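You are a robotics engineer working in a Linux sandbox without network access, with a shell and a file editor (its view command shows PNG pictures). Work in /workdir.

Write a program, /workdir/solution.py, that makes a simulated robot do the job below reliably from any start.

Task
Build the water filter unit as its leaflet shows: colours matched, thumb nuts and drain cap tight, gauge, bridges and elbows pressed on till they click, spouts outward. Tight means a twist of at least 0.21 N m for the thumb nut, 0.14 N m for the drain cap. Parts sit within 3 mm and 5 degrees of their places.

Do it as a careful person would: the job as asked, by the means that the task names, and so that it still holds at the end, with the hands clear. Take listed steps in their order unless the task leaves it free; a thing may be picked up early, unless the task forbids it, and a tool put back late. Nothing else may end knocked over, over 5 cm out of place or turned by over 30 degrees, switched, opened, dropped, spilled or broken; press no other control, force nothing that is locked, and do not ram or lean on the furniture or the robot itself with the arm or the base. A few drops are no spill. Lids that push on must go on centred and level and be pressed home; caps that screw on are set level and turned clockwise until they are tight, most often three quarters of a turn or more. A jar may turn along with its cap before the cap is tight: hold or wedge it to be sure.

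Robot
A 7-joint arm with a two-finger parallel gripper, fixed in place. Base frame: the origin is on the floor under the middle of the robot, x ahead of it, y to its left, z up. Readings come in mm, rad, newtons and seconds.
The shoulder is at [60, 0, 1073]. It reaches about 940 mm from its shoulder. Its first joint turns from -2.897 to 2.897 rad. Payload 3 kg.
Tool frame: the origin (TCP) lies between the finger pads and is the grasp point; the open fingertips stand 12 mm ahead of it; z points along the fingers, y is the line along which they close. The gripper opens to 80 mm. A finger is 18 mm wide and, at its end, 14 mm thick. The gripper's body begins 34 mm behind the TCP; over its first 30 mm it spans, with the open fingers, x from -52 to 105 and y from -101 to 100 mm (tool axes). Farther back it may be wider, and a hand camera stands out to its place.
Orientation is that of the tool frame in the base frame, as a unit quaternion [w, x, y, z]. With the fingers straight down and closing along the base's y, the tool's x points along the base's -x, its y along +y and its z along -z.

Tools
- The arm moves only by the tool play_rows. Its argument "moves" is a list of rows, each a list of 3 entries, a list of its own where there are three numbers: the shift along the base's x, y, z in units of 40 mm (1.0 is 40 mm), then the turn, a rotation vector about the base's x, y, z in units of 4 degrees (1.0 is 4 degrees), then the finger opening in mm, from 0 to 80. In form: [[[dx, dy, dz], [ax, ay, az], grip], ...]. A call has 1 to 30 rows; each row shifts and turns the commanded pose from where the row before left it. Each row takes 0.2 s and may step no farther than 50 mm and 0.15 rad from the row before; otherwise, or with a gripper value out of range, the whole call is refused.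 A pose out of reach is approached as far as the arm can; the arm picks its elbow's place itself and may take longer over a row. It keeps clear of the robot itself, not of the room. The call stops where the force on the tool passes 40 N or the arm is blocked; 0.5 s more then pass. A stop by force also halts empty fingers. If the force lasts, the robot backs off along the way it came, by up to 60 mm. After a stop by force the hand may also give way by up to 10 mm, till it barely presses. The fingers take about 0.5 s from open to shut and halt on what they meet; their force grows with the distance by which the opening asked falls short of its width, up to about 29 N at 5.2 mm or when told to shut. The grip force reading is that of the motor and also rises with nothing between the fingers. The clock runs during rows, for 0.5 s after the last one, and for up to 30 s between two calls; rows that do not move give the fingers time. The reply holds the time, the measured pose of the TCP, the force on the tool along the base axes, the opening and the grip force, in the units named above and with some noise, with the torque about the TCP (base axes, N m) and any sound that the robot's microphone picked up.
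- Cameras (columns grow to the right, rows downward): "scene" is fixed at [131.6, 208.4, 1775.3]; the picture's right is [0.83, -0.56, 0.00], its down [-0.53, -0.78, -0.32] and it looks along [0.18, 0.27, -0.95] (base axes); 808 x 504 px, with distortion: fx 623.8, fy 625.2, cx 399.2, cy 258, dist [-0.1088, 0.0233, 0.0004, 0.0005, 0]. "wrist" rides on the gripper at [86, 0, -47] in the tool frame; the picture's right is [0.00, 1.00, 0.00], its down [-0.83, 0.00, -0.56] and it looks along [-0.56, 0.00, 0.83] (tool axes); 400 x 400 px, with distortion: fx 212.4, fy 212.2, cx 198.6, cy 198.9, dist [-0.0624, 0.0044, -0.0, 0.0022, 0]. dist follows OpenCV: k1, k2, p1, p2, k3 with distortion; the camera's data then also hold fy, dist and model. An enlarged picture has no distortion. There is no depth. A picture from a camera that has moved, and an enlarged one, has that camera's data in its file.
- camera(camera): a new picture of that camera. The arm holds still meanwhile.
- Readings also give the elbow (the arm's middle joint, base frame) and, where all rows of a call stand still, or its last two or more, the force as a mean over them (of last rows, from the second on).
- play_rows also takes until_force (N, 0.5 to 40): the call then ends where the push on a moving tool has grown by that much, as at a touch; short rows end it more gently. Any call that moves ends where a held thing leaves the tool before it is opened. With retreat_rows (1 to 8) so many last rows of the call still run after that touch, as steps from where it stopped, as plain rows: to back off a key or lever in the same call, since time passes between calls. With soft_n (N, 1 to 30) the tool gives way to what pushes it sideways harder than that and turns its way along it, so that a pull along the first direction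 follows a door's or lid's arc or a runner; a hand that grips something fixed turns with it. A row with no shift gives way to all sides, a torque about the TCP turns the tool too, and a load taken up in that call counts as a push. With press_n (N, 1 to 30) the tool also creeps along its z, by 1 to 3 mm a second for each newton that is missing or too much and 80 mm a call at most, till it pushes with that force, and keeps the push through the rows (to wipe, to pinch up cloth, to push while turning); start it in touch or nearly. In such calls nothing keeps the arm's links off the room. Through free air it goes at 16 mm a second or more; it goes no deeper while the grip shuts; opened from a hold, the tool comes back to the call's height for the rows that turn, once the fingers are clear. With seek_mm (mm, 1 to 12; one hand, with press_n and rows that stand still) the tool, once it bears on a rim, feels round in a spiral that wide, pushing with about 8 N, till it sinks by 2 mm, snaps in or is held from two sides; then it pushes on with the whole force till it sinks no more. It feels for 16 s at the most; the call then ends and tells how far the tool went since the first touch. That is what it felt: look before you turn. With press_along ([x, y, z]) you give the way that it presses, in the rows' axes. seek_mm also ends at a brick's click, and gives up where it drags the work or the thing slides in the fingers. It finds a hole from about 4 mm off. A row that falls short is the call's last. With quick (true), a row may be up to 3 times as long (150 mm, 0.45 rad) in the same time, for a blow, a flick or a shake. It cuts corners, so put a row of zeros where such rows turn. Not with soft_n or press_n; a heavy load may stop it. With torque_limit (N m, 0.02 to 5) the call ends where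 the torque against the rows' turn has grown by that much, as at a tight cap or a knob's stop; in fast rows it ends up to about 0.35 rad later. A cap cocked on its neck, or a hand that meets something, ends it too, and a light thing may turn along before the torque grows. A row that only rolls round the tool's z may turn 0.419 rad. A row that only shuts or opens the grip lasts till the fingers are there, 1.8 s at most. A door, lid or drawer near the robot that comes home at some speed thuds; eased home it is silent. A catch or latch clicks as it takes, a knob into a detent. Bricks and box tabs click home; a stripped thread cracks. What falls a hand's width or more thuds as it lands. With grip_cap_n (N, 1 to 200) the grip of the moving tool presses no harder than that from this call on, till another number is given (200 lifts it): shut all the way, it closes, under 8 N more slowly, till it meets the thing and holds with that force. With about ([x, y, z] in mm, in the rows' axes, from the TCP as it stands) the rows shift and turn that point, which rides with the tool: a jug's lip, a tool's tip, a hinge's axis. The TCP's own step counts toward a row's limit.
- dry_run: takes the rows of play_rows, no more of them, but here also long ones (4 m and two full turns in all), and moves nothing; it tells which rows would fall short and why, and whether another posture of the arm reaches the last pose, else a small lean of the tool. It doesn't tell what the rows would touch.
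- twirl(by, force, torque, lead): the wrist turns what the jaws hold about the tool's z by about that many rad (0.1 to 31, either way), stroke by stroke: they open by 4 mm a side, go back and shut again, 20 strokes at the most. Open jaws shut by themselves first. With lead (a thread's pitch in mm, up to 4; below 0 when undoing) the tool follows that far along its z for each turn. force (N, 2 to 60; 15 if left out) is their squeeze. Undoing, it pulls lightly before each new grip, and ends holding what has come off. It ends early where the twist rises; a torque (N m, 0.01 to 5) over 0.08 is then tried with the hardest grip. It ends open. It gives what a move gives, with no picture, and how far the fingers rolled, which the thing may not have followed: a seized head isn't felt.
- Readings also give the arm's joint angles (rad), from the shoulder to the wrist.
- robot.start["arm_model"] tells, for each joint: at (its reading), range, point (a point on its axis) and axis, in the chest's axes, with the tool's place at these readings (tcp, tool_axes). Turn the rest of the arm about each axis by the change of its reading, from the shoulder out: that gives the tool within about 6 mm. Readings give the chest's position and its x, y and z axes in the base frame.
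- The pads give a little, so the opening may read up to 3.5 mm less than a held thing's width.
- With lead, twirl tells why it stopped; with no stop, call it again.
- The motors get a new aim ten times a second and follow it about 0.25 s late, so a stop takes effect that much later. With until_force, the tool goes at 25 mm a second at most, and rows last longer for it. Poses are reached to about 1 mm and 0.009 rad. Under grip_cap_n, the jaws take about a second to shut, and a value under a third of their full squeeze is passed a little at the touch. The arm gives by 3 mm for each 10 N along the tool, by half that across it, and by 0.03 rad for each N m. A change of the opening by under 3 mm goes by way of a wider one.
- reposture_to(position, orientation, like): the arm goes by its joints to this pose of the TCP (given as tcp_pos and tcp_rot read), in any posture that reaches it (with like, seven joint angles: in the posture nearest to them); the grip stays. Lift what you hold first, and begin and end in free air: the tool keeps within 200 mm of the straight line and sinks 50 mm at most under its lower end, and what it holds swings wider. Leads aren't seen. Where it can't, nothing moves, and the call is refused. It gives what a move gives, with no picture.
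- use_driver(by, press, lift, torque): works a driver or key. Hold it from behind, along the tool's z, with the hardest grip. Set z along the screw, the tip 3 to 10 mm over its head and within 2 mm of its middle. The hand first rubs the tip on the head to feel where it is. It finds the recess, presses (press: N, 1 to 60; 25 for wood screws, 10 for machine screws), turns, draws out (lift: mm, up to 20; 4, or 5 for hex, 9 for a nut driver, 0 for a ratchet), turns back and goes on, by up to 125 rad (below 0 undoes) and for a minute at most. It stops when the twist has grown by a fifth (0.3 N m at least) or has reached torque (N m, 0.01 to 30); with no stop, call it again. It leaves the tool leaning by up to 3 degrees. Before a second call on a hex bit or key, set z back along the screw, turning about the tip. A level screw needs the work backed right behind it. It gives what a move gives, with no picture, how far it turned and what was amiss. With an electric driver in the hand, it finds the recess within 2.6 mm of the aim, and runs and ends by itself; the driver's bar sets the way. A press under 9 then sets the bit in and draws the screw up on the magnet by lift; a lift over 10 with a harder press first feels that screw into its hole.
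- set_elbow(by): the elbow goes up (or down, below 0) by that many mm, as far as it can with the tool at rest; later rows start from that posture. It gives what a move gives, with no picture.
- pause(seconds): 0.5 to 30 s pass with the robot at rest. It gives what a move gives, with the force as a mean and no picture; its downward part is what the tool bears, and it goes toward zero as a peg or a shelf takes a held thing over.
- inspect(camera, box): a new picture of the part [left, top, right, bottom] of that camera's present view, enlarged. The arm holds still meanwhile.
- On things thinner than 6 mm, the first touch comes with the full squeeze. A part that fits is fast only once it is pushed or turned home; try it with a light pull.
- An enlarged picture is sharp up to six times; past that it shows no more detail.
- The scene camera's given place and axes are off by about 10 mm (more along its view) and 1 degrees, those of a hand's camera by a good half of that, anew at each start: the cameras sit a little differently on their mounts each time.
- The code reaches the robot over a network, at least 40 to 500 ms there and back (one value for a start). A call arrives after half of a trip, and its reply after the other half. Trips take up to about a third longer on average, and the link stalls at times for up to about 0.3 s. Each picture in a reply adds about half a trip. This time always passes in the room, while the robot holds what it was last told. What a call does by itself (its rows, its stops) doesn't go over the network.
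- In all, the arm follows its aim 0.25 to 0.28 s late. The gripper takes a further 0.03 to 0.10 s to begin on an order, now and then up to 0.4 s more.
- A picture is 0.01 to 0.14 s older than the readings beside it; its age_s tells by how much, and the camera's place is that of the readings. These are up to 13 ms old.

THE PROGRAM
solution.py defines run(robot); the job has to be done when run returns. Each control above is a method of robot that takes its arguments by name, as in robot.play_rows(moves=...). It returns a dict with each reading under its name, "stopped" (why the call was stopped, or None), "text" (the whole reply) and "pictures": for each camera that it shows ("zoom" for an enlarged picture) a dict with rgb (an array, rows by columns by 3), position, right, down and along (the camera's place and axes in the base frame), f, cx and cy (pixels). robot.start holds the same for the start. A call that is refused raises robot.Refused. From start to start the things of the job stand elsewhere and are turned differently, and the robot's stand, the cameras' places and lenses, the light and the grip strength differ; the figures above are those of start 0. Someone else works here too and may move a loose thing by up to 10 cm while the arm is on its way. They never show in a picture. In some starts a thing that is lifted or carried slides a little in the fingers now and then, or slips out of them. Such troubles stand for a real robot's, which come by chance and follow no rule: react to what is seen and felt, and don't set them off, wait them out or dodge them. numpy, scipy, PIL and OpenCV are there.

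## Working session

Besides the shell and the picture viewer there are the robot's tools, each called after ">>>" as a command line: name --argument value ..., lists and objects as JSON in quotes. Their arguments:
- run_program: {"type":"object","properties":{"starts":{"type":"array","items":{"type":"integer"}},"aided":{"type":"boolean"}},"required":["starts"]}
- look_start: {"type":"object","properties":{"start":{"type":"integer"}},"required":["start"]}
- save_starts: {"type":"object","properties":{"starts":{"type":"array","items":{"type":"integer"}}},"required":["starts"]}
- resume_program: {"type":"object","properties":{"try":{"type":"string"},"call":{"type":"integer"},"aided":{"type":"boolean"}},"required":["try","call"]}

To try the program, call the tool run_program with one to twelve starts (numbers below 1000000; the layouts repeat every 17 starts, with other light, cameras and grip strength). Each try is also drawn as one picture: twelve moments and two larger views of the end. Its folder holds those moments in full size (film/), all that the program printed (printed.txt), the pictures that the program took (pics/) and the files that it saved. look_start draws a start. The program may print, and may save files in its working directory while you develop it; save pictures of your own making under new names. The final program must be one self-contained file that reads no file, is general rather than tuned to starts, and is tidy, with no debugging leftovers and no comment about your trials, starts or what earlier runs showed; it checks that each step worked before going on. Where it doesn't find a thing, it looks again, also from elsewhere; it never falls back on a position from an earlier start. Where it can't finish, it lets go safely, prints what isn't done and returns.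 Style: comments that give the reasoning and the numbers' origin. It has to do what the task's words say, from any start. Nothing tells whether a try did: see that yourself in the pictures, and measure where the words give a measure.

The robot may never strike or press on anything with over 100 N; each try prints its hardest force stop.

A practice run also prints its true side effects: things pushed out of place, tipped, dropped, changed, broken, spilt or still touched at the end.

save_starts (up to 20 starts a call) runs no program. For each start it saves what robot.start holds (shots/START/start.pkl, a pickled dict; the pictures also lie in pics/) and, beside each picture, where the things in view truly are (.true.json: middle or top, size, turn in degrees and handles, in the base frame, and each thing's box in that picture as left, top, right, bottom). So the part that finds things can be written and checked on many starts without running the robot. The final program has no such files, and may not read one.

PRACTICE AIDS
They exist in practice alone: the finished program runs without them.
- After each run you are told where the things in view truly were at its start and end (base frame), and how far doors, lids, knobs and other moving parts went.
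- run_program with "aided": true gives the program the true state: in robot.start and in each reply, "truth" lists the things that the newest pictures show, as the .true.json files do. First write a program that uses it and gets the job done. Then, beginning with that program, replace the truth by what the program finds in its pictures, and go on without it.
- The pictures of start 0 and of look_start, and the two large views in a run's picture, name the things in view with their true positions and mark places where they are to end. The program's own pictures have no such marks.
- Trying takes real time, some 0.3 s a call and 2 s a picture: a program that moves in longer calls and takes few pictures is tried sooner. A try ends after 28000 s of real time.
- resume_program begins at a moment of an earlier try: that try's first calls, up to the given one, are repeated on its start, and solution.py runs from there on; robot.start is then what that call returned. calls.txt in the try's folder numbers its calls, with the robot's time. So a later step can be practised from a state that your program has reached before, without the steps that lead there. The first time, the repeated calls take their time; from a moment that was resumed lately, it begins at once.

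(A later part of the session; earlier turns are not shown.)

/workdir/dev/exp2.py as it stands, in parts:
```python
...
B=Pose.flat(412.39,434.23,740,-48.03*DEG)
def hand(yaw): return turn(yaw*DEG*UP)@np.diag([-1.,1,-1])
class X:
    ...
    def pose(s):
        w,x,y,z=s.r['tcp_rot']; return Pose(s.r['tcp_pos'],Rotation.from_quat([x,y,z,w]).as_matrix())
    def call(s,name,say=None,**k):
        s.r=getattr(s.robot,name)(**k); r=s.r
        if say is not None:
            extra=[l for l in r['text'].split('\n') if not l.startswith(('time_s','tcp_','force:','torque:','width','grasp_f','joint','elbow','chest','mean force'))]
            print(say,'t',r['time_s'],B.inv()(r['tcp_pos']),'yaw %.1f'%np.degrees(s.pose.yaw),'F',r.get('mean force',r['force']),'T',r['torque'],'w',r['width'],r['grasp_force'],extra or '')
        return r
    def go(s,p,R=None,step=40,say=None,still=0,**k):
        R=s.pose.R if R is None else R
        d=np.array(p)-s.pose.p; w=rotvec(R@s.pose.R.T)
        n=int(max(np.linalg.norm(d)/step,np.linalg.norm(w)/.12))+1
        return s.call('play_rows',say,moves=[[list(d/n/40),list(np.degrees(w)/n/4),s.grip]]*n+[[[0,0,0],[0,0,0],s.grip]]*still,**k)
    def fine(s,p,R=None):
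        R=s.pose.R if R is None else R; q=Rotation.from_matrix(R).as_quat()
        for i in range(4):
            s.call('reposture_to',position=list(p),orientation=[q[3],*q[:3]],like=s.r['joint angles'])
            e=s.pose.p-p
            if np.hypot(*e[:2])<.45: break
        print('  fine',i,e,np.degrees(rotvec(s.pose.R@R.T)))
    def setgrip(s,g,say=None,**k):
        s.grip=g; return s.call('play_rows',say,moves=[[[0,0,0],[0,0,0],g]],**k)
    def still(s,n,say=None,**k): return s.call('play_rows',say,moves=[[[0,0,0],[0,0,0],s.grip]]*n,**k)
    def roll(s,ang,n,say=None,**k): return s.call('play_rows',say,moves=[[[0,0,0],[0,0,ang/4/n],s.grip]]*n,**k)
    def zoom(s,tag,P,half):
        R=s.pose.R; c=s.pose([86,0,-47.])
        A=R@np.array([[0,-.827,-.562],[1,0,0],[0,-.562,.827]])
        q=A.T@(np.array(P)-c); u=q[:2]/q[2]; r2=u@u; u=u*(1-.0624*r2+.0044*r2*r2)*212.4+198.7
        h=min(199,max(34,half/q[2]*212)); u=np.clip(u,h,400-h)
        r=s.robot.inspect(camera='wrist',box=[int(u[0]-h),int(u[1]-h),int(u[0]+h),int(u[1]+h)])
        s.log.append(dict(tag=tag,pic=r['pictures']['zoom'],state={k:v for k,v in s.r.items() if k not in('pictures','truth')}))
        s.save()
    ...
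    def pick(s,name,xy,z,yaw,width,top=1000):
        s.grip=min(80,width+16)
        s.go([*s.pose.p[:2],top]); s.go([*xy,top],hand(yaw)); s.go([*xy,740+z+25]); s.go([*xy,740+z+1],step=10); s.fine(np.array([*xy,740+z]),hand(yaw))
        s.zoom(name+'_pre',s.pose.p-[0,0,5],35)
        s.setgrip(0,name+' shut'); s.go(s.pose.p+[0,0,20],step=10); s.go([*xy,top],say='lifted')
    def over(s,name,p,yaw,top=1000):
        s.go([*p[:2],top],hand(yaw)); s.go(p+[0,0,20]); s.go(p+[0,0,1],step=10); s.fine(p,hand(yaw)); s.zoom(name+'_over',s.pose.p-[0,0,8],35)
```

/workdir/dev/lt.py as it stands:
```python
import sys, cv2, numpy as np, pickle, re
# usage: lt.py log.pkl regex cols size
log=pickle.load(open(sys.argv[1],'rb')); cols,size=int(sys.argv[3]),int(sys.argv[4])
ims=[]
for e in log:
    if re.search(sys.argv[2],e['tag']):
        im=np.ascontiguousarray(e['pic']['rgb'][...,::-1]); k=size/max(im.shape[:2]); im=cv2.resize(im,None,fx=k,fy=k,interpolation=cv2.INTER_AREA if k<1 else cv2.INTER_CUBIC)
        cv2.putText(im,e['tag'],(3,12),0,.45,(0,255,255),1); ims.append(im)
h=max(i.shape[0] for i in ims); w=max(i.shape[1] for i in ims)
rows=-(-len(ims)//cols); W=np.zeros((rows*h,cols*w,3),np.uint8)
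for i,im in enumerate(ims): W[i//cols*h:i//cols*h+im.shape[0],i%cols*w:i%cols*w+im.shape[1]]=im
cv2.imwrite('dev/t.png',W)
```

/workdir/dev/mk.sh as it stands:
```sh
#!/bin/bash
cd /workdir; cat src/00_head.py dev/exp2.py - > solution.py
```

View /workdir/dev/t.png

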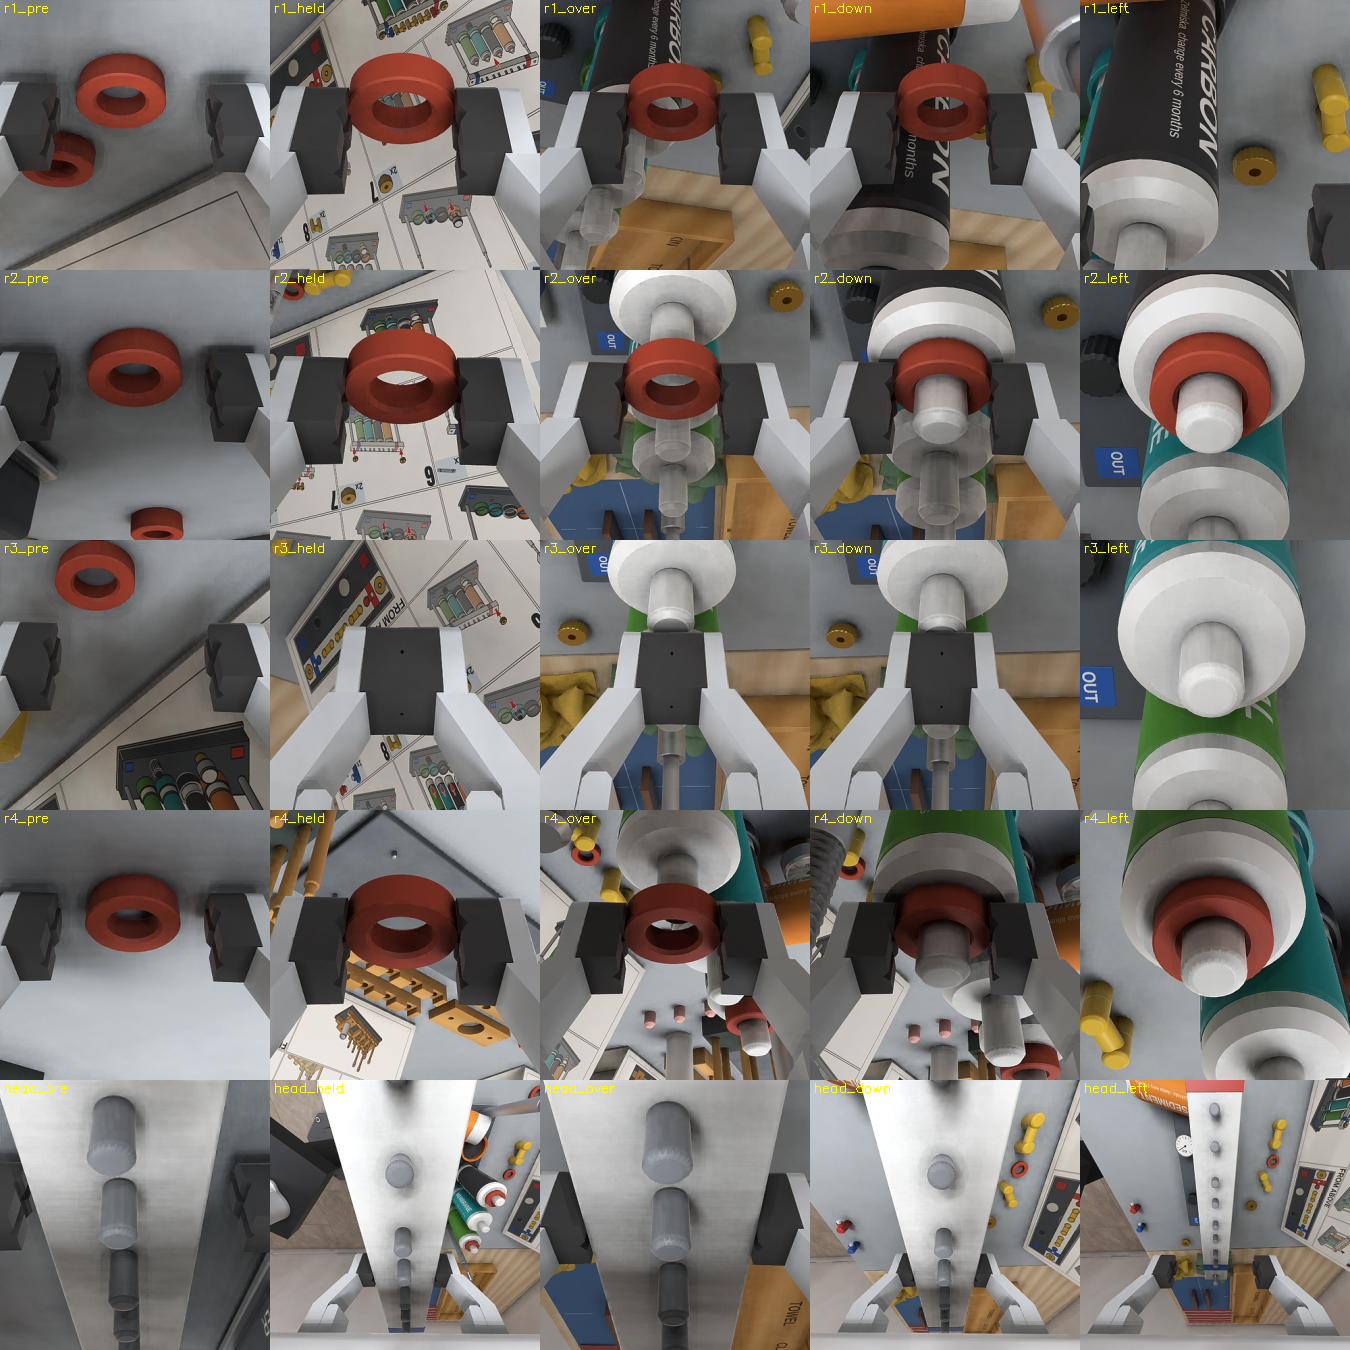

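View /workdir/runs/011_start0/film.png

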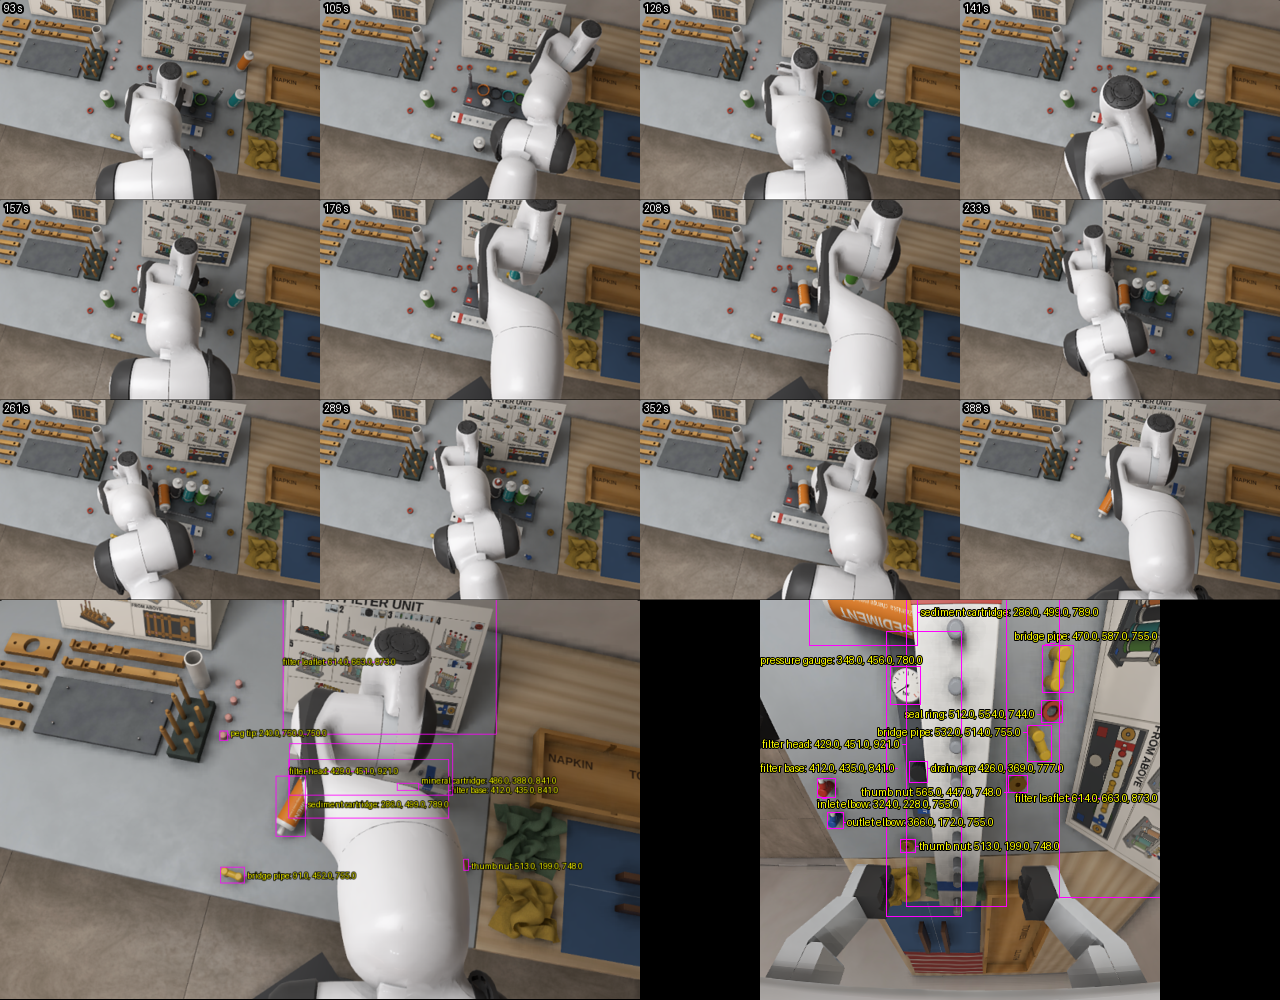

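```bash
cd /workdir; sed -i "s/'elbow','chest','mean force'))/'elbow','chest','mean force','hardest','stops so'))/" dev/exp2.py; dev/mk.sh <<'EOF'
def run(robot):
    x=X(robot); top=1010
    x.pick('nut',(514,198.5),14.5,30,30,top=top); x.zoom('nut_held',x.pose.p-[0,0,8],30)
    x.over('nut',B([142+1,24,203+14.5+2]),40,top=top)
    x.go(x.pose.p-[0,0,20],step=3,until_force=3,say='touch')
    x.still(4,'press',press_n=4); x.zoom('nut_down',x.pose.p-[0,0,8],30)
    for i in range(3):
        r=x.call('twirl','twirl',by=20,force=25,torque=.3,lead=1.5); print(r['text'][-600:],r['stopped'])
        x.zoom('nut_tw',x.pose.p-[0,0,8],30)
        if 'tight' in r['text'] or r['stopped']: break
    x.grip=46; x.go(x.pose.p+[0,0,50]); x.zoom('nut_left',B([142,24,195]),30)
    def push(name,xy,yaw,sx,pyaw,off):
        x.pick(name,xy,20,yaw,20,top=top); x.zoom(name+'_held',x.pose.p-[0,0,8],35)
        x.over(name,B([sx+off[0],24+off[1],198.6+20+2]),pyaw,top=top)
        x.go(x.pose.p-[0,0,16],step=2,until_force=4,say='touch')
        for f in (4,8,12,18): x.still(4,f'press {f}',press_n=f)
        x.zoom(name+'_down',x.pose.p-[0,0,8],35)
        x.go(x.pose.p+[0,0,3],step=1,say='unload');x.go(x.pose.p+[0,0,1],step=1,say='pull',still=3)
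        x.setgrip(32,'open'); x.go(x.pose.p+[0,0,50]); x.zoom(name+'_left',B([sx,24,200]),40)
    push('bridge',(92.2,451.5),126.1,0,132,(1,0))
    push('blue',(370.2,165),116.4,96,132,(0,1.2))
    push('red',(329.25,221.3),125.65,-96,132,(2,0))
EOF
```

```text
(no output)
```

>>> resume_program --try "011_start0" --call 302 --aided true

```text
start 0: the program ran to its end; ended at 704 s after 113 calls; force stops 0; side effects: none; picture: runs/012_start0/film.png
truly, at the start (base frame, mm): filter base middle [412.0, 435.0, 841.0], turned -48.0 degrees; sediment cartridge middle [754.0, 416.0, 814.0], turned 11.0 degrees; carbon cartridge middle [222.0, 319.0, 814.0], turned 159.0 degrees; membrane cartridge middle [605.0, 299.0, 814.0], turned -23.0 degrees; mineral cartridge middle [146.0, 598.0, 814.0], turned 109.0 degrees; seal ring middle [351.0, 679.0, 744.0], turned -45.0 degrees; seal ring middle [272.0, 599.0, 744.0], turned 171.0 degrees; seal ring middle [392.0, 654.0, 744.0], turned 47.0 degrees; seal ring middle [54.0, 622.0, 744.0], turned -137.0 degrees; filter head middle [302.0, 382.0, 757.0], turned -46.0 degrees; pressure gauge middle [440.0, 163.0, 754.0], turned 30.0 degrees; drain cap middle [429.0, 90.0, 749.0], turned -68.0 degrees; thumb nut middle [565.0, 447.0, 748.0], turned 112.0 degrees; thumb nut middle [513.0, 199.0, 748.0], turned -30.0 degrees; bridge pipe middle [91.0, 452.0, 755.0], turned -54.0 degrees; bridge pipe middle [532.0, 514.0, 755.0], turned 162.0 degrees
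truly, at the end (base frame, mm): filter base middle [412.0, 435.0, 841.0], turned -48.0 degrees; sediment cartridge middle [317.0, 517.0, 797.0], turned -103.0 degrees; carbon cartridge middle [411.0, 471.0, 840.0], turned -169.0 degrees; seal ring middle [521.0, 548.0, 744.0], turned 101.0 degrees; seal ring middle [392.0, 654.0, 744.0], turned 47.0 degrees; filter head middle [430.0, 451.0, 921.0], turned -48.0 degrees; pressure gauge middle [349.0, 456.0, 780.0], turned 31.0 degrees; drain cap middle [426.0, 369.0, 777.0], turned 54.0 degrees; thumb nut middle [565.0, 447.0, 748.0], turned 112.0 degrees; thumb nut middle [525.0, 345.0, 934.0], turned -101.0 degrees; bridge pipe middle [430.0, 451.0, 942.0], turned -48.0 degrees; bridge pipe middle [533.0, 512.0, 755.0], turned 164.0 degrees; bridge pipe middle [470.0, 587.0, 755.0], turned -49.0 degrees; inlet elbow middle [361.0, 528.0, 942.0], turned -48.0 degrees; outlet elbow middle [490.0, 385.0, 942.0], turned 132.0 degrees; filter leaflet middle [613.0, 663.0, 873.0], turned -41.0 degrees
, 0.0] w 16.4 28.7 
lifted t 652.0 [ 171.78 -210.71  269.5 ] yaw -63.8 F [0.2, 1.0, -0.4] T [0.02, 0.01, -0.01] w 16.4 29.2 
  fine 0 [ 0.07 -0.11  0.4 ] [ 0.01 -0.26  0.35]
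touch t 658.7 [ 96.06  25.11 216.9 ] yaw -48.2 F [0.0, -0.6, 1.0] T [-0.01, 0.0, 0.01] w 16.4 29.0 ["stopped in row 5: the force on the tool changed by as much as was asked; the commanded pose now lies on the row's line, as far along as the tool got"]
press 4 t 660.1 [ 95.83  25.45 216.9 ] yaw -48.2 F [-1.69, -3.69, 4.06] T [-0.06, 0.07, -0.01] w 16.4 29.1 
press 8 t 661.7 [ 95.91  25.38 216.6 ] yaw -48.2 F [-2.54, -4.0, 7.09] T [-0.14, 0.08, -0.05] w 16.5 29.5 
press 12 t 663.1 [ 96.    24.89 216.2 ] yaw -48.2 F [-4.52, -5.47, 11.36] T [-0.18, 0.1, 0.02] w 16.5 28.8 
press 18 t 664.5 [ 96.51  24.71 206.2 ] yaw -48.2 F [-3.33, -6.22, 11.96] T [-0.02, 0.16, 0.04] w 16.6 28.9 ['heard: snap']
unload t 666.0 [ 96.51  24.71 206.2 ] yaw -48.2 F [-2.6, -7.2, 10.5] T [0.01, 0.06, 0.03] w 16.6 28.6 
pull t 667.6 [ 96.51  24.71 206.2 ] yaw -48.2 F [-2.24, -5.39, 9.21] T [0.0, 0.05, 0.01] w 16.3 28.5 
open t 669.0 [ 96.58  24.64 206.1 ] yaw -48.2 F [0.5, -0.08, -0.22] T [0.01, 0.0, 0.0] w 32.5 0.0 
  fine 3 [ 0.65 -0.3   0.3 ] [-0.15 -0.05  0.25]
red shut t 680.3 [ 102.38 -203.98   20.2 ] yaw -54.6 F [-0.02, -0.05, -0.05] T [-0.01, 0.02, -0.03] w 16.4 29.2 
lifted t 683.6 [ 103.25 -205.7   270.7 ] yaw -54.6 F [0.7, -1.1, 0.1] T [-0.01, 0.01, 0.01] w 16.4 29.0 
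  fine 3 [-0.17  0.43  0.4 ] [-0.1   0.05  0.35]
touch t 692.5 [-93.5   23.86 218.5 ] yaw -48.0 F [-0.3, 1.0, 0.7] T [0.01, 0.01, -0.01] w 16.4 29.1 ["stopped in row 4: the force on the tool changed by as much as was asked; the commanded pose now lies on the row's line, as far along as the tool got"]
press 4 t 693.9 [-94.09  24.39 217.5 ] yaw -47.9 F [-1.06, 0.32, 3.13] T [0.05, 0.03, 0.01] w 16.4 28.9 
press 8 t 695.3 [-94.72  24.15 216.8 ] yaw -47.9 F [-1.37, 1.69, 6.77] T [0.07, 0.01, -0.03] w 16.4 29.2 
press 12 t 696.7 [-95.45  24.53 207.  ] yaw -47.9 F [-1.05, 3.96, 2.78] T [-0.05, -0.01, -0.03] w 16.4 28.4 ['heard: snap']
press 18 t 698.1 [-95.45  24.53 207.  ] yaw -47.8 F [-3.03, -0.69, 16.33] T [-0.07, 0.06, -0.01] w 16.4 29.1 
unload t 699.7 [-95.45  24.53 207.  ] yaw -47.8 F [-2.9, 2.1, 9.6] T [-0.08, 0.07, -0.04] w 16.4 29.0 
pull t 701.3 [-95.45  24.53 207.  ] yaw -47.8 F [-1.96, 1.98, 10.55] T [-0.09, 0.03, -0.04] w 16.4 29.0 
open t 702.7 [-95.59  24.52 206.9 ] yaw -47.8 F [0.17, 0.22, 0.17] T [-0.02, 0.0, -0.01] w 32.6 0.2
```

```bash
cd /workdir && cat runs/012_start0/printed.txt | cut -c1-330 | head -60; python3 dev/lt.py runs/012_start0/log.pkl . 6 230
```

```text
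  fine 0 [0.4 0.2 0.6] [-0.08 -0.14  0.13]
nut shut t 395.8 [243.27 -81.74  15.  ] yaw -149.9 F [-0.14, -0.21, 0.37] T [0.0, 0.0, 0.0] w 29.3 28.4 
lifted t 398.8 [240.67 -82.23 268.6 ] yaw -149.9 F [0.2, 0.4, -1.3] T [0.01, -0.02, -0.05] w 29.3 28.8 
  fine 0 [0.34 0.14 0.3 ] [ 0.03  0.25 -0.23]
touch t 405.9 [142.7   24.32 217.3 ] yaw -140.2 F [-0.2, -0.2, -1.1] T [0.04, -0.01, 0.02] w 29.3 29.3 ["stopped in row 3: the force on the tool changed by as much as was asked; the commanded pose now lies on the row's line, as far along as the tool got"]
press t 407.3 [141.9   24.63 216.2 ] yaw -140.1 F [-2.04, -0.06, 3.27] T [0.02, 0.05, -0.03] w 29.3 28.7 
twirl t 471.0 [140.68  23.72 205.6 ] yaw 109.3 F [-0.12, -0.04, 0.28] T [-0.01, 0.02, -0.01] w 45.5 0.0 ['fingers rolled: 17.628', 'strokes: 7']
time_s: 471.0
tcp_pos: [524.1, 345.5, 945.6]
tcp_rot: [-0.003, 0.579, 0.816, -0.001]
force: [0.6, 0.9, 0.4]
mean force: [-0.12, -0.04, 0.28]
torque: [-0.01, 0.02, -0.01]
width: 45.5
grasp_force: 0.0
joint angles: [0.651, 0.246, -0.012, 2.089, 0.012, 0.808, 1.866]
elbow: [183.4, 94.6, 1358.6]
chest position: [0.1, 0.0, 1073.2]
chest axes: [[1.0, 0.0, 0.0], [0.0, 1.0, 0.0], [0.0, 0.0, 1.0]]
hardest press of base, trunk or arm so far: 65 N
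stops so far: 9, the hardest at 40 N
fingers rolled: 17.628
strokes: 7 None
twirl t 532.3 [140.69  23.44 203.7 ] yaw 118.6 F [-0.16, -0.29, -0.06] T [0.0, -0.02, 0.0] w 45.5 0.1 ['fingers rolled: 15.533', 'strokes: 6']
time_s: 532.3
tcp_pos: [523.9, 345.3, 943.7]
tcp_rot: [0.0, 0.511, 0.86, 0.006]
force: [0.8, -0.6, -0.4]
mean force: [-0.16, -0.29, -0.06]
torque: [0.0, -0.02, 0.0]
width: 45.5
grasp_force: 0.1
joint angles: [0.565, 0.244, 0.075, 2.103, -0.019, 0.784, 1.724]
elbow: [189.2, 88.0, 1359.1]
chest position: [0.1, 0.0, 1073.2]
chest axes: [[1.0, 0.0, 0.0], [0.0, 1.0, 0.0], [0.0, 0.0, 1.0]]
hardest press of base, trunk or arm so far: 65 N
stops so far: 9, the hardest at 40 N
fingers rolled: 15.533
strokes: 6 None
twirl t 605.0 [141.04  23.53 202.6 ] yaw -55.2 F [0.3, 0.23, 0.04] T [0.02, -0.01, -0.01] w 45.8 0.0 ['fingers rolled: 8.43', 'strokes: 8']
time_s: 605.0
tcp_pos: [524.2, 345.1, 942.6]
tcp_rot: [-0.006, 0.886, -0.463, -0.007]
force: [1.0, -0.2, 0.4]
mean force: [0.3, 0.23, 0.04]
torque: [0.02, -0.01, -0.01]
width: 45.8
grasp_force: 0.0
joint angles: [0.169, 0.279, 0.48, 2.096, -0.154, 0.799, -1.44]
elbow: [205.9, 63.7, 1357.6]
chest position: [0.1, 0.0, 1073.2]
chest axes: [[1.0, 0.0, 0.0], [0.0, 1.0, 0.0], [0.0, 0.0, 1.0]]
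hardest press of base, trunk or arm so far: 65 N
stops so far: 9, the hardest at 40 N
fingers rolled: 8.43
strokes: 8 None
  fine 0 [-0.4  0.1  0.1] [ 0.    0.   -0.36]
bridge shut t 615.6 [-227.31 -226.6    20.2 ] yaw -53.7 F [-0.14, -0.02, -0.27] T [-0.01, -0.02, -0.02] w 12.6 28.9 
lifted t 618.6 [-224.3  -229.98  271.2 ] yaw -53.7 F [0.3, -0.6, 0.1] T [0.04, 0.0, -0.02] w 12.6 29.1 
```

View /workdir/dev/t.png

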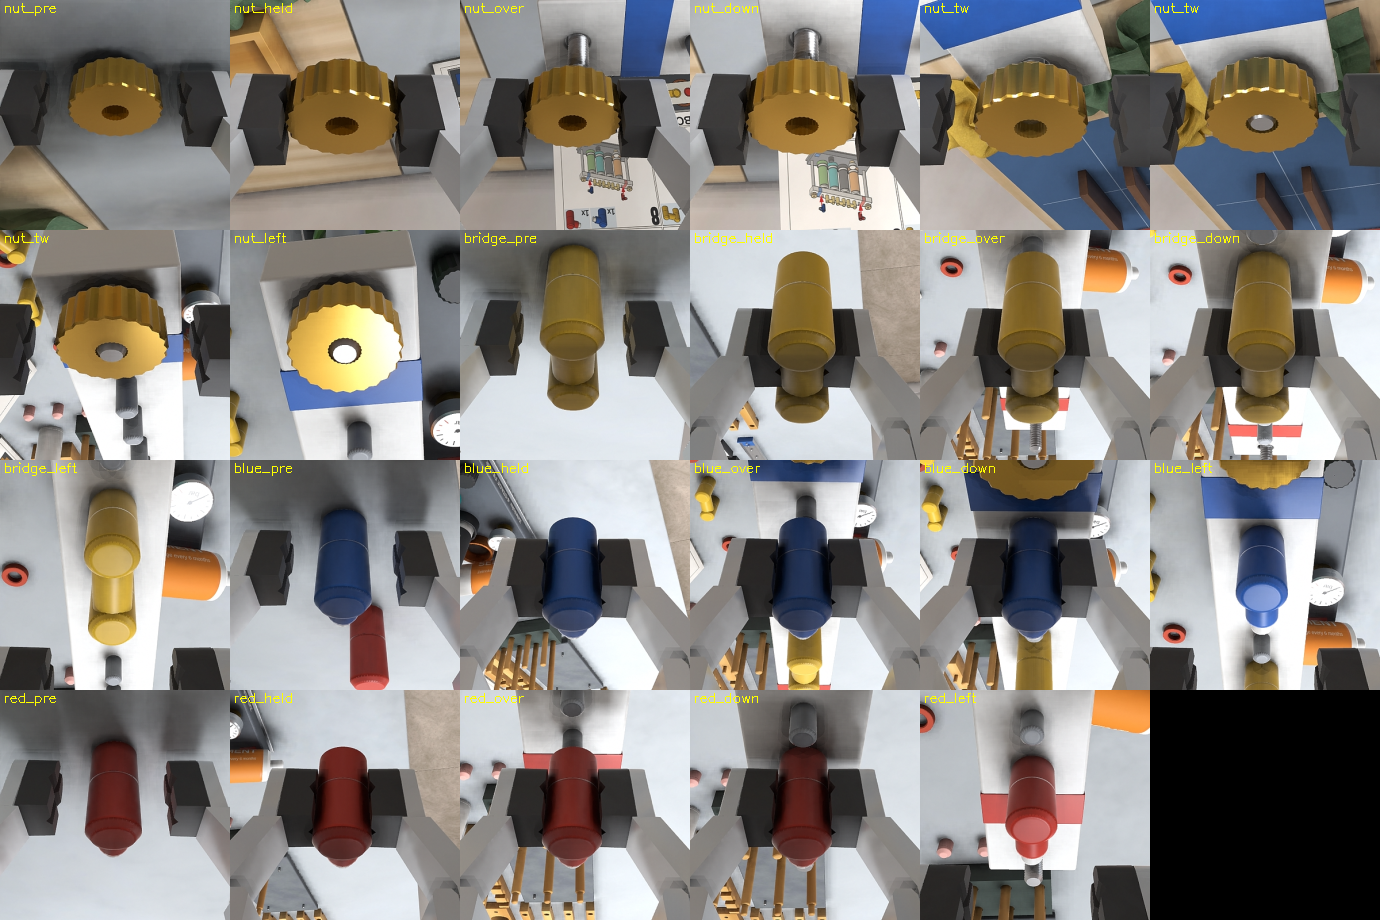

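```bash
cd /workdir && cat runs/012_start0/printed.txt | cut -c1-230 | sed -n 60,76p; grep -n "hardest press" runs/012_start0/* 2>/dev/null | head -3; ls runs/012_start0; cat runs/012_start0/calls.txt | sed -n 300,335p
```

```text
lifted t 618.6 [-224.3  -229.98  271.2 ] yaw -53.7 F [0.3, -0.6, 0.1] T [0.04, 0.0, -0.02] w 12.6 29.1 
  fine 3 [ 0.4  -0.44  0.5 ] [ 0.05  0.1  -0.26]
touch t 628.9 [  0.36  24.43 206.5 ] yaw -48.3 F [-0.4, 0.9, -1.8] T [-0.02, -0.05, 0.03] w 12.6 29.3 ['heard: snap', "stopped in row 9: the force on the tool changed by as much as was asked; the commanded pose now lies on the row
press 4 t 630.3 [  0.3   24.36 206.5 ] yaw -48.3 F [-0.08, 0.5, 4.0] T [-0.04, 0.01, 0.04] w 12.6 29.3 
press 8 t 631.7 [  0.3   24.36 206.5 ] yaw -48.3 F [-0.13, 0.79, 6.7] T [-0.02, 0.05, -0.02] w 12.6 28.8 
press 12 t 633.1 [  0.3   24.36 206.5 ] yaw -48.3 F [-0.81, -0.43, 11.29] T [-0.03, 0.04, -0.01] w 12.6 28.7 
press 18 t 634.5 [  0.29  24.5  206.4 ] yaw -48.3 F [-2.39, -1.86, 17.29] T [-0.02, 0.07, -0.02] w 12.6 29.0 
unload t 636.1 [  0.29  24.5  206.4 ] yaw -48.2 F [-1.9, -1.1, 12.4] T [0.06, 0.0, -0.13] w 12.6 28.6 
pull t 637.7 [  0.29  24.5  206.4 ] yaw -48.0 F [-3.21, -3.29, 11.24] T [0.13, -0.01, -0.14] w 12.6 28.6 
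open t 639.1 [  0.22  24.43 206.3 ] yaw -48.2 F [0.03, 0.38, 0.13] T [0.01, 0.01, 0.02] w 31.7 0.1 
  fine 0 [-0.3  0.2  0.2] [ 0.04 -0.16  0.26]
blue shut t 648.8 [ 171.61 -211.5    20.1 ] yaw -63.6 F [0.01, -0.09, 0.04] T [-0.01, 0.02, 0.0] w 16.4 28.7 
lifted t 652.0 [ 171.78 -210.71  269.5 ] yaw -63.8 F [0.2, 1.0, -0.4] T [0.02, 0.01, -0.01] w 16.4 29.2 
  fine 0 [ 0.07 -0.11  0.4 ] [ 0.01 -0.26  0.35]
touch t 658.7 [ 96.06  25.11 216.9 ] yaw -48.2 F [0.0, -0.6, 1.0] T [-0.01, 0.0, 0.01] w 16.4 29.0 ["stopped in row 5: the force on the tool changed by as much as was asked; the commanded pose now lies on the row's line, as far al
press 4 t 660.1 [ 95.83  25.45 216.9 ] yaw -48.2 F [-1.69, -3.69, 4.06] T [-0.06, 0.07, -0.01] w 16.4 29.1 
press 8 t 661.7 [ 95.91  25.38 216.6 ] yaw -48.2 F [-2.54, -4.0, 7.09] T [-0.14, 0.08, -0.05] w 16.5 29.5 
runs/012_start0/printed.txt:20:hardest press of base, trunk or arm so far: 65 N
runs/012_start0/printed.txt:37:hardest press of base, trunk or arm so far: 65 N
runs/012_start0/printed.txt:54:hardest press of base, trunk or arm so far: 65 N
calls.txt
film
film.png
log.pkl
pics
printed.txt
solution.py
300 384.5 s play_rows
301 385.7 s play_rows
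302 385.8 s inspect
303 387.2 s play_rows
304 390.2 s play_rows
305 392.1 s play_rows
306 393.3 s play_rows
307 394.2 s reposture_to
308 394.3 s inspect
309 395.8 s play_rows
310 397.0 s play_rows
311 398.8 s play_rows
312 398.9 s inspect
313 401.2 s play_rows
314 402.8 s play_rows
315 403.8 s play_rows
316 404.6 s reposture_to
317 404.8 s inspect
318 405.9 s play_rows
319 407.3 s play_rows
320 407.4 s inspect
321 471.0 s twirl
322 471.1 s inspect
323 532.3 s twirl
324 532.4 s inspect
325 605.0 s twirl
326 605.1 s inspect
327 606.2 s play_rows
328 606.3 s inspect
329 607.6 s play_rows
330 610.6 s play_rows
331 612.4 s play_rows
332 613.6 s play_rows
333 614.5 s reposture_to
334 614.5 s inspect
335 615.6 s play_rows
```

```bash
cd /workdir
dev/mk.sh <<'EOF'
def run(robot):
    x=X(robot); x.grip=0
    print(x.r['joint angles'])
    for i in range(14):
        r=x.roll(-200 if i else -100,14 if i else 7,'turn',press_n=3,torque_limit=.12)
        if r['stopped']: break
        z=x.pose.p[2]
        x.setgrip(42); x.call('play_rows',moves=[[[0,0,(z-x.pose.p[2])/40/9],[0,0,200/36],42]]*9); x.setgrip(0,'regrip')
    def tq():
        return np.mean([x.call('pause',seconds=.5)['torque'][2] for _ in range(5)])
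    print('rest',tq())
    for i in range(24):
        x.roll(-2,2,'step'); t=tq(); print('   torque %.3f'%t)
        if abs(t)>.5: break
    for i in range(4):
        x.roll(1,1,'back'); print('   torque %.3f'%tq())
EOF
```

```text
(no output)
```

>>> resume_program --try "012_start0" --call 320 --aided true

```text
start 0: the program ran to its end; ended at 668 s after 210 calls; force stops 0; side effects: fu nut1 is still touched; picture: runs/013_start0/film.png
truly, at the start (base frame, mm): filter base middle [412.0, 435.0, 841.0], turned -48.0 degrees; sediment cartridge middle [754.0, 416.0, 814.0], turned 11.0 degrees; carbon cartridge middle [222.0, 319.0, 814.0], turned 159.0 degrees; membrane cartridge middle [605.0, 299.0, 814.0], turned -23.0 degrees; mineral cartridge middle [146.0, 598.0, 814.0], turned 109.0 degrees; seal ring middle [351.0, 679.0, 744.0], turned -45.0 degrees; seal ring middle [272.0, 599.0, 744.0], turned 171.0 degrees; seal ring middle [392.0, 654.0, 744.0], turned 47.0 degrees; seal ring middle [54.0, 622.0, 744.0], turned -137.0 degrees; filter head middle [302.0, 382.0, 757.0], turned -46.0 degrees; pressure gauge middle [440.0, 163.0, 754.0], turned 30.0 degrees; drain cap middle [429.0, 90.0, 749.0], turned -68.0 degrees; thumb nut middle [565.0, 447.0, 748.0], turned 112.0 degrees; thumb nut middle [513.0, 199.0, 748.0], turned -30.0 degrees; bridge pipe middle [91.0, 452.0, 755.0], turned -54.0 degrees; bridge pipe middle [532.0, 514.0, 755.0], turned 162.0 degrees
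truly, at the end (base frame, mm): filter base middle [412.0, 435.0, 841.0], turned -48.0 degrees; sediment cartridge middle [316.0, 517.0, 796.0], turned -102.0 degrees; carbon cartridge middle [412.0, 472.0, 840.0], turned -169.0 degrees; membrane cartridge middle [449.0, 430.0, 840.0], turned -78.0 degrees; mineral cartridge middle [487.0, 389.0, 840.0], turned 11.0 degrees; seal ring middle [521.0, 548.0, 744.0], turned 101.0 degrees; seal ring middle [392.0, 654.0, 744.0], turned 47.0 degrees; filter head middle [431.0, 451.0, 921.0], turned -48.0 degrees; pressure gauge middle [349.0, 456.0, 780.0], turned 31.0 degrees; drain cap middle [427.0, 370.0, 777.0], turned 54.0 degrees; thumb nut middle [525.0, 346.0, 935.0], turned -82.0 degrees; bridge pipe middle [91.0, 452.0, 755.0], turned -54.0 degrees; bridge pipe middle [533.0, 512.0, 755.0], turned 164.0 degrees; bridge pipe middle [470.0, 587.0, 755.0], turned -49.0 degrees; inlet elbow middle [324.0, 228.0, 755.0], turned -55.0 degrees; outlet elbow middle [366.0, 172.0, 755.0], turned 116.0 degrees
T [0.03, 0.02, 0.04] w 29.2 29.2 
   torque 0.024
step t 533.7 [141.41  24.54 198.7 ] yaw -177.4 F [0.2, -0.6, -0.1] T [-0.01, 0.03, 0.0] w 29.2 29.0 
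   torque 0.044
step t 540.1 [141.41  24.54 198.7 ] yaw -179.2 F [-0.3, -0.1, 0.5] T [0.03, 0.01, 0.07] w 29.2 28.5 
   torque 0.018
step t 546.6 [141.41  24.54 198.7 ] yaw 178.7 F [-0.1, -0.1, -0.1] T [-0.02, -0.02, 0.08] w 29.2 29.0 
   torque 0.056
step t 553.0 [141.41  24.54 198.7 ] yaw 176.6 F [0.7, 0.5, -0.5] T [0.0, -0.03, 0.03] w 29.2 28.7 
   torque 0.022
step t 559.5 [141.49  24.47 198.7 ] yaw 174.7 F [1.9, 2.2, -0.2] T [0.01, 0.0, 0.06] w 29.2 29.0 
   torque 0.028
step t 566.0 [141.42  24.4  198.7 ] yaw 172.5 F [0.4, -1.0, 0.5] T [0.02, -0.04, -0.02] w 29.2 29.0 
   torque -0.014
step t 572.5 [141.49  24.47 198.7 ] yaw 170.6 F [-4.4, -2.6, 1.5] T [0.05, -0.07, 0.07] w 29.2 29.2 
   torque 0.014
step t 578.9 [141.49  24.47 198.7 ] yaw 168.6 F [-0.3, 0.0, -0.8] T [0.0, -0.04, 0.07] w 29.2 29.2 
   torque 0.028
step t 585.6 [141.49  24.47 198.7 ] yaw 166.8 F [1.3, -1.5, -0.6] T [-0.02, -0.03, 0.09] w 29.2 29.2 
   torque 0.024
step t 592.1 [141.49  24.47 198.7 ] yaw 164.5 F [0.3, -3.1, 0.8] T [-0.03, -0.06, 0.06] w 29.2 29.2 
   torque 0.022
step t 598.5 [141.49  24.47 198.7 ] yaw 162.8 F [0.5, 0.1, 0.0] T [-0.01, 0.01, 0.0] w 29.2 29.0 
   torque 0.008
step t 605.1 [141.49  24.47 198.7 ] yaw 160.7 F [-0.5, -1.4, 0.2] T [0.0, 0.03, 0.06] w 29.2 28.7 
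   torque 0.016
step t 611.6 [141.41  24.54 198.7 ] yaw 158.6 F [-2.2, -2.0, 1.1] T [-0.01, -0.01, 0.05] w 29.2 29.4 
   torque 0.014
step t 618.0 [141.49  24.47 198.7 ] yaw 156.7 F [0.1, 0.6, -0.5] T [0.04, -0.01, 0.01] w 29.2 29.2 
   torque -0.014
step t 624.5 [141.49  24.47 198.7 ] yaw 154.6 F [0.5, -0.6, 0.4] T [0.06, 0.01, 0.08] w 29.2 29.0 
   torque 0.024
step t 630.9 [141.49  24.47 198.7 ] yaw 152.5 F [0.1, 0.9, 0.2] T [0.04, -0.02, 0.02] w 29.2 29.0 
   torque 0.012
step t 637.4 [141.41  24.54 198.7 ] yaw 150.7 F [-3.3, -0.8, 0.8] T [0.03, -0.02, 0.11] w 29.2 29.2 
   torque 0.014
back t 643.6 [141.49  24.47 198.7 ] yaw 151.4 F [-2.1, 0.3, 1.3] T [0.05, -0.03, -0.08] w 29.2 28.6 
   torque -0.036
back t 649.9 [141.49  24.47 198.7 ] yaw 152.5 F [0.1, 1.8, 0.5] T [-0.04, 0.0, -0.03] w 29.2 28.7 
   torque 0.016
back t 656.1 [141.41  24.54 198.7 ] yaw 153.4 F [-0.1, -0.3, 0.3] T [-0.03, 0.01, -0.03] w 29.2 29.1 
   torque -0.006
back t 662.4 [141.41  24.54 198.7 ] yaw 154.3 F [-0.6, -0.1, -0.1] T [0.02, -0.04, -0.02] w 29.2 29.3 
   torque 0.008
```

```bash
cd /workdir && cat runs/013_start0/printed.txt | cut -c1-200
```

```text
[0.792, 0.234, -0.161, 2.08, 0.054, 0.831, -0.098]
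turn t 408.0 [142.1   23.65 211.7 ] yaw 119.7 F [-3.5, -0.3, 0.9] T [-0.02, 0.07, -0.02] w 29.0 28.6 
regrip t 412.5 [142.64  24.11 211.5 ] yaw -40.0 F [-3.01, -2.83, 0.77] T [0.03, -0.05, -0.03] w 29.0 29.0 
turn t 416.0 [140.61  23.64 210.6 ] yaw 120.1 F [-7.0, -1.4, 1.9] T [0.0, -0.1, 0.02] w 28.6 28.7 
regrip t 420.8 [141.81  23.78 210.8 ] yaw -40.2 F [-2.27, -2.15, 0.47] T [0.01, 0.02, 0.0] w 28.8 28.8 
turn t 424.2 [140.73  24.08 209.9 ] yaw 119.8 F [-4.2, -1.8, 2.7] T [0.01, 0.04, -0.01] w 28.8 28.9 
regrip t 429.0 [142.15  23.87 208.5 ] yaw -40.0 F [-0.76, -0.86, 0.18] T [0.01, -0.04, 0.01] w 29.2 28.9 
turn t 432.4 [140.1   23.97 207.6 ] yaw 119.7 F [-4.7, 1.8, 1.5] T [0.03, -0.02, -0.01] w 29.2 29.2 
regrip t 437.5 [141.88  23.71 207.4 ] yaw -40.2 F [-0.95, -1.29, 0.29] T [-0.03, 0.0, -0.04] w 28.6 29.3 
turn t 440.9 [140.52  23.99 206.8 ] yaw 119.5 F [-3.6, -0.2, 1.6] T [-0.08, 0.01, 0.01] w 28.6 28.7 
regrip t 445.7 [142.14  24.15 206.2 ] yaw -40.2 F [-1.98, -1.85, 0.54] T [0.07, -0.05, 0.0] w 29.0 29.2 
turn t 449.2 [140.31  23.91 205.5 ] yaw 119.7 F [-6.1, -0.1, 1.5] T [0.05, -0.08, -0.03] w 29.0 28.8 
regrip t 454.0 [141.93  24.07 205.1 ] yaw -40.4 F [-2.46, -2.28, 0.27] T [0.06, 0.0, 0.01] w 29.6 29.2 
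turn t 457.4 [140.66  24.   204.2 ] yaw 119.3 F [-5.1, -1.3, 3.9] T [0.04, -0.02, -0.03] w 29.6 29.1 
regrip t 462.8 [142.29  24.02 203.3 ] yaw -40.6 F [-1.92, -2.15, 0.68] T [-0.02, -0.03, -0.01] w 28.5 29.3 
turn t 466.1 [140.58  24.21 202.5 ] yaw 119.5 F [-2.5, 2.4, 1.3] T [0.04, 0.01, -0.06] w 29.0 28.8 
regrip t 470.6 [141.91  24.49 202.  ] yaw -40.6 F [-0.14, -0.73, 0.15] T [-0.02, -0.01, -0.01] w 29.1 28.8 
turn t 474.0 [140.49  24.56 201.2 ] yaw 119.1 F [-1.8, 1.2, 4.6] T [-0.03, 0.01, -0.07] w 29.1 29.5 
regrip t 479.1 [141.28  24.39 198.9 ] yaw -40.5 F [-0.02, -0.26, 0.08] T [-0.03, -0.02, 0.0] w 29.1 28.9 
turn t 482.1 [141.41  24.54 198.7 ] yaw -161.5 F [1.8, 1.0, 0.4] T [0.04, -0.05, 0.03] w 29.3 29.1 ['stopped in row 10: the torque grew by the amount asked; the commanded pose is now the measured one'
rest 0.0
step t 488.6 [141.41  24.54 198.7 ] yaw -163.4 F [-0.5, -0.7, 3.1] T [0.01, 0.01, 0.02] w 29.3 29.1 
   torque 0.024
step t 495.0 [141.49  24.47 198.7 ] yaw -165.5 F [1.2, -0.6, 0.8] T [0.02, -0.05, 0.03] w 29.1 29.1 
   torque 0.008
step t 501.4 [141.41  24.54 198.7 ] yaw -167.5 F [1.2, -0.5, 0.2] T [0.0, 0.0, 0.03] w 29.1 29.1 
   torque 0.002
step t 507.8 [141.41  24.54 198.7 ] yaw -169.3 F [-1.0, -0.6, 1.5] T [0.01, -0.03, 0.03] w 29.1 29.3 
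   torque 0.012
step t 514.3 [141.41  24.54 198.7 ] yaw -171.5 F [0.1, -0.1, 0.4] T [-0.05, 0.01, 0.04] w 29.2 28.5 
   torque 0.010
step t 520.7 [141.41  24.54 198.7 ] yaw -173.5 F [-1.8, -2.3, 0.8] T [0.05, -0.01, 0.02] w 29.2 29.1 
   torque 0.020
step t 527.3 [141.41  24.54 198.7 ] yaw -175.6 F [2.3, -1.6, 0.3] T [0.03, 0.02, 0.04] w 29.2 29.2 
   torque 0.024
step t 533.7 [141.41  24.54 198.7 ] yaw -177.4 F [0.2, -0.6, -0.1] T [-0.01, 0.03, 0.0] w 29.2 29.0 
   torque 0.044
step t 540.1 [141.41  24.54 198.7 ] yaw -179.2 F [-0.3, -0.1, 0.5] T [0.03, 0.01, 0.07] w 29.2 28.5 
   torque 0.018
step t 546.6 [141.41  24.54 198.7 ] yaw 178.7 F [-0.1, -0.1, -0.1] T [-0.02, -0.02, 0.08] w 29.2 29.0 
   torque 0.056
step t 553.0 [141.41  24.54 198.7 ] yaw 176.6 F [0.7, 0.5, -0.5] T [0.0, -0.03, 0.03] w 29.2 28.7 
   torque 0.022
step t 559.5 [141.49  24.47 198.7 ] yaw 174.7 F [1.9, 2.2, -0.2] T [0.01, 0.0, 0.06] w 29.2 29.0 
   torque 0.028
step t 566.0 [141.42  24.4  198.7 ] yaw 172.5 F [0.4, -1.0, 0.5] T [0.02, -0.04, -0.02] w 29.2 29.0 
   torque -0.014
step t 572.5 [141.49  24.47 198.7 ] yaw 170.6 F [-4.4, -2.6, 1.5] T [0.05, -0.07, 0.07] w 29.2 29.2 
   torque 0.014
step t 578.9 [141.49  24.47 198.7 ] yaw 168.6 F [-0.3, 0.0, -0.8] T [0.0, -0.04, 0.07] w 29.2 29.2 
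   torque 0.028
step t 585.6 [141.49  24.47 198.7 ] yaw 166.8 F [1.3, -1.5, -0.6] T [-0.02, -0.03, 0.09] w 29.2 29.2 
   torque 0.024
step t 592.1 [141.49  24.47 198.7 ] yaw 164.5 F [0.3, -3.1, 0.8] T [-0.03, -0.06, 0.06] w 29.2 29.2 
   torque 0.022
step t 598.5 [141.49  24.47 198.7 ] yaw 162.8 F [0.5, 0.1, 0.0] T [-0.01, 0.01, 0.0] w 29.2 29.0 
   torque 0.008
step t 605.1 [141.49  24.47 198.7 ] yaw 160.7 F [-0.5, -1.4, 0.2] T [0.0, 0.03, 0.06] w 29.2 28.7 
   torque 0.016
step t 611.6 [141.41  24.54 198.7 ] yaw 158.6 F [-2.2, -2.0, 1.1] T [-0.01, -0.01, 0.05] w 29.2 29.4 
   torque 0.014
step t 618.0 [141.49  24.47 198.7 ] yaw 156.7 F [0.1, 0.6, -0.5] T [0.04, -0.01, 0.01] w 29.2 29.2 
   torque -0.014
step t 624.5 [141.49  24.47 198.7 ] yaw 154.6 F [0.5, -0.6, 0.4] T [0.06, 0.01, 0.08] w 29.2 29.0 
   torque 0.024
step t 630.9 [141.49  24.47 198.7 ] yaw 152.5 F [0.1, 0.9, 0.2] T [0.04, -0.02, 0.02] w 29.2 29.0 
   torque 0.012
step t 637.4 [141.41  24.54 198.7 ] yaw 150.7 F [-3.3, -0.8, 0.8] T [0.03, -0.02, 0.11] w 29.2 29.2 
   torque 0.014
back t 643.6 [141.49  24.47 198.7 ] yaw 151.4 F [-2.1, 0.3, 1.3] T [0.05, -0.03, -0.08] w 29.2 28.6 
   torque -0.036
back t 649.9 [141.49  24.47 198.7 ] yaw 152.5 F [0.1, 1.8, 0.5] T [-0.04, 0.0, -0.03] w 29.2 28.7 
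   torque 0.016
back t 656.1 [141.41  24.54 198.7 ] yaw 153.4 F [-0.1, -0.3, 0.3] T [-0.03, 0.01, -0.03] w 29.2 29.1 
   torque -0.006
back t 662.4 [141.41  24.54 198.7 ] yaw 154.3 F [-0.6, -0.1, -0.1] T [0.02, -0.04, -0.02] w 29.2 29.3 
   torque 0.008
```

```bash
cd /workdir && tail -1 runs/013_start0/calls.txt; dev/mk.sh <<'EOF'
def run(robot):
    x=X(robot); x.grip=0
    def tq():
        return np.mean([x.call('pause',seconds=.5)['torque'][2] for _ in range(4)])
    def curve(p,y0,lim,stroke,open_,limit):
        for i in range(14):
            x.setgrip(open_); x.go([*x.pose.p[:2],p[2]]); x.go(p,hand(y0-stroke/2)); x.go(p,hand(y0)); x.fine(p,hand(y0)); x.setgrip(0,'regrip')
            r=x.roll(-stroke,int(stroke/8),'turn',press_n=2,torque_limit=limit)
            if r['stopped']: break
        print('rest',tq())
        for i in range(16):
            x.roll(-3,2,'step'); t=tq(); print('   torque %.3f'%t)
            if abs(t)>lim: break
        for i in range(3):
            x.roll(1,1,'back'); print('   torque %.3f'%tq())
        x.setgrip(open_,'open'); x.setgrip(0,'shut')
        r=x.roll(-20,10,'again',torque_limit=lim*.6); print(tq())
        x.setgrip(open_,'open')
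    curve(B([141.4,24.3,203]),130,.5,160,42,.1)
    x.go(x.pose.p+[0,0,60])
EOF
```

```text
530 667.8 s pause
```

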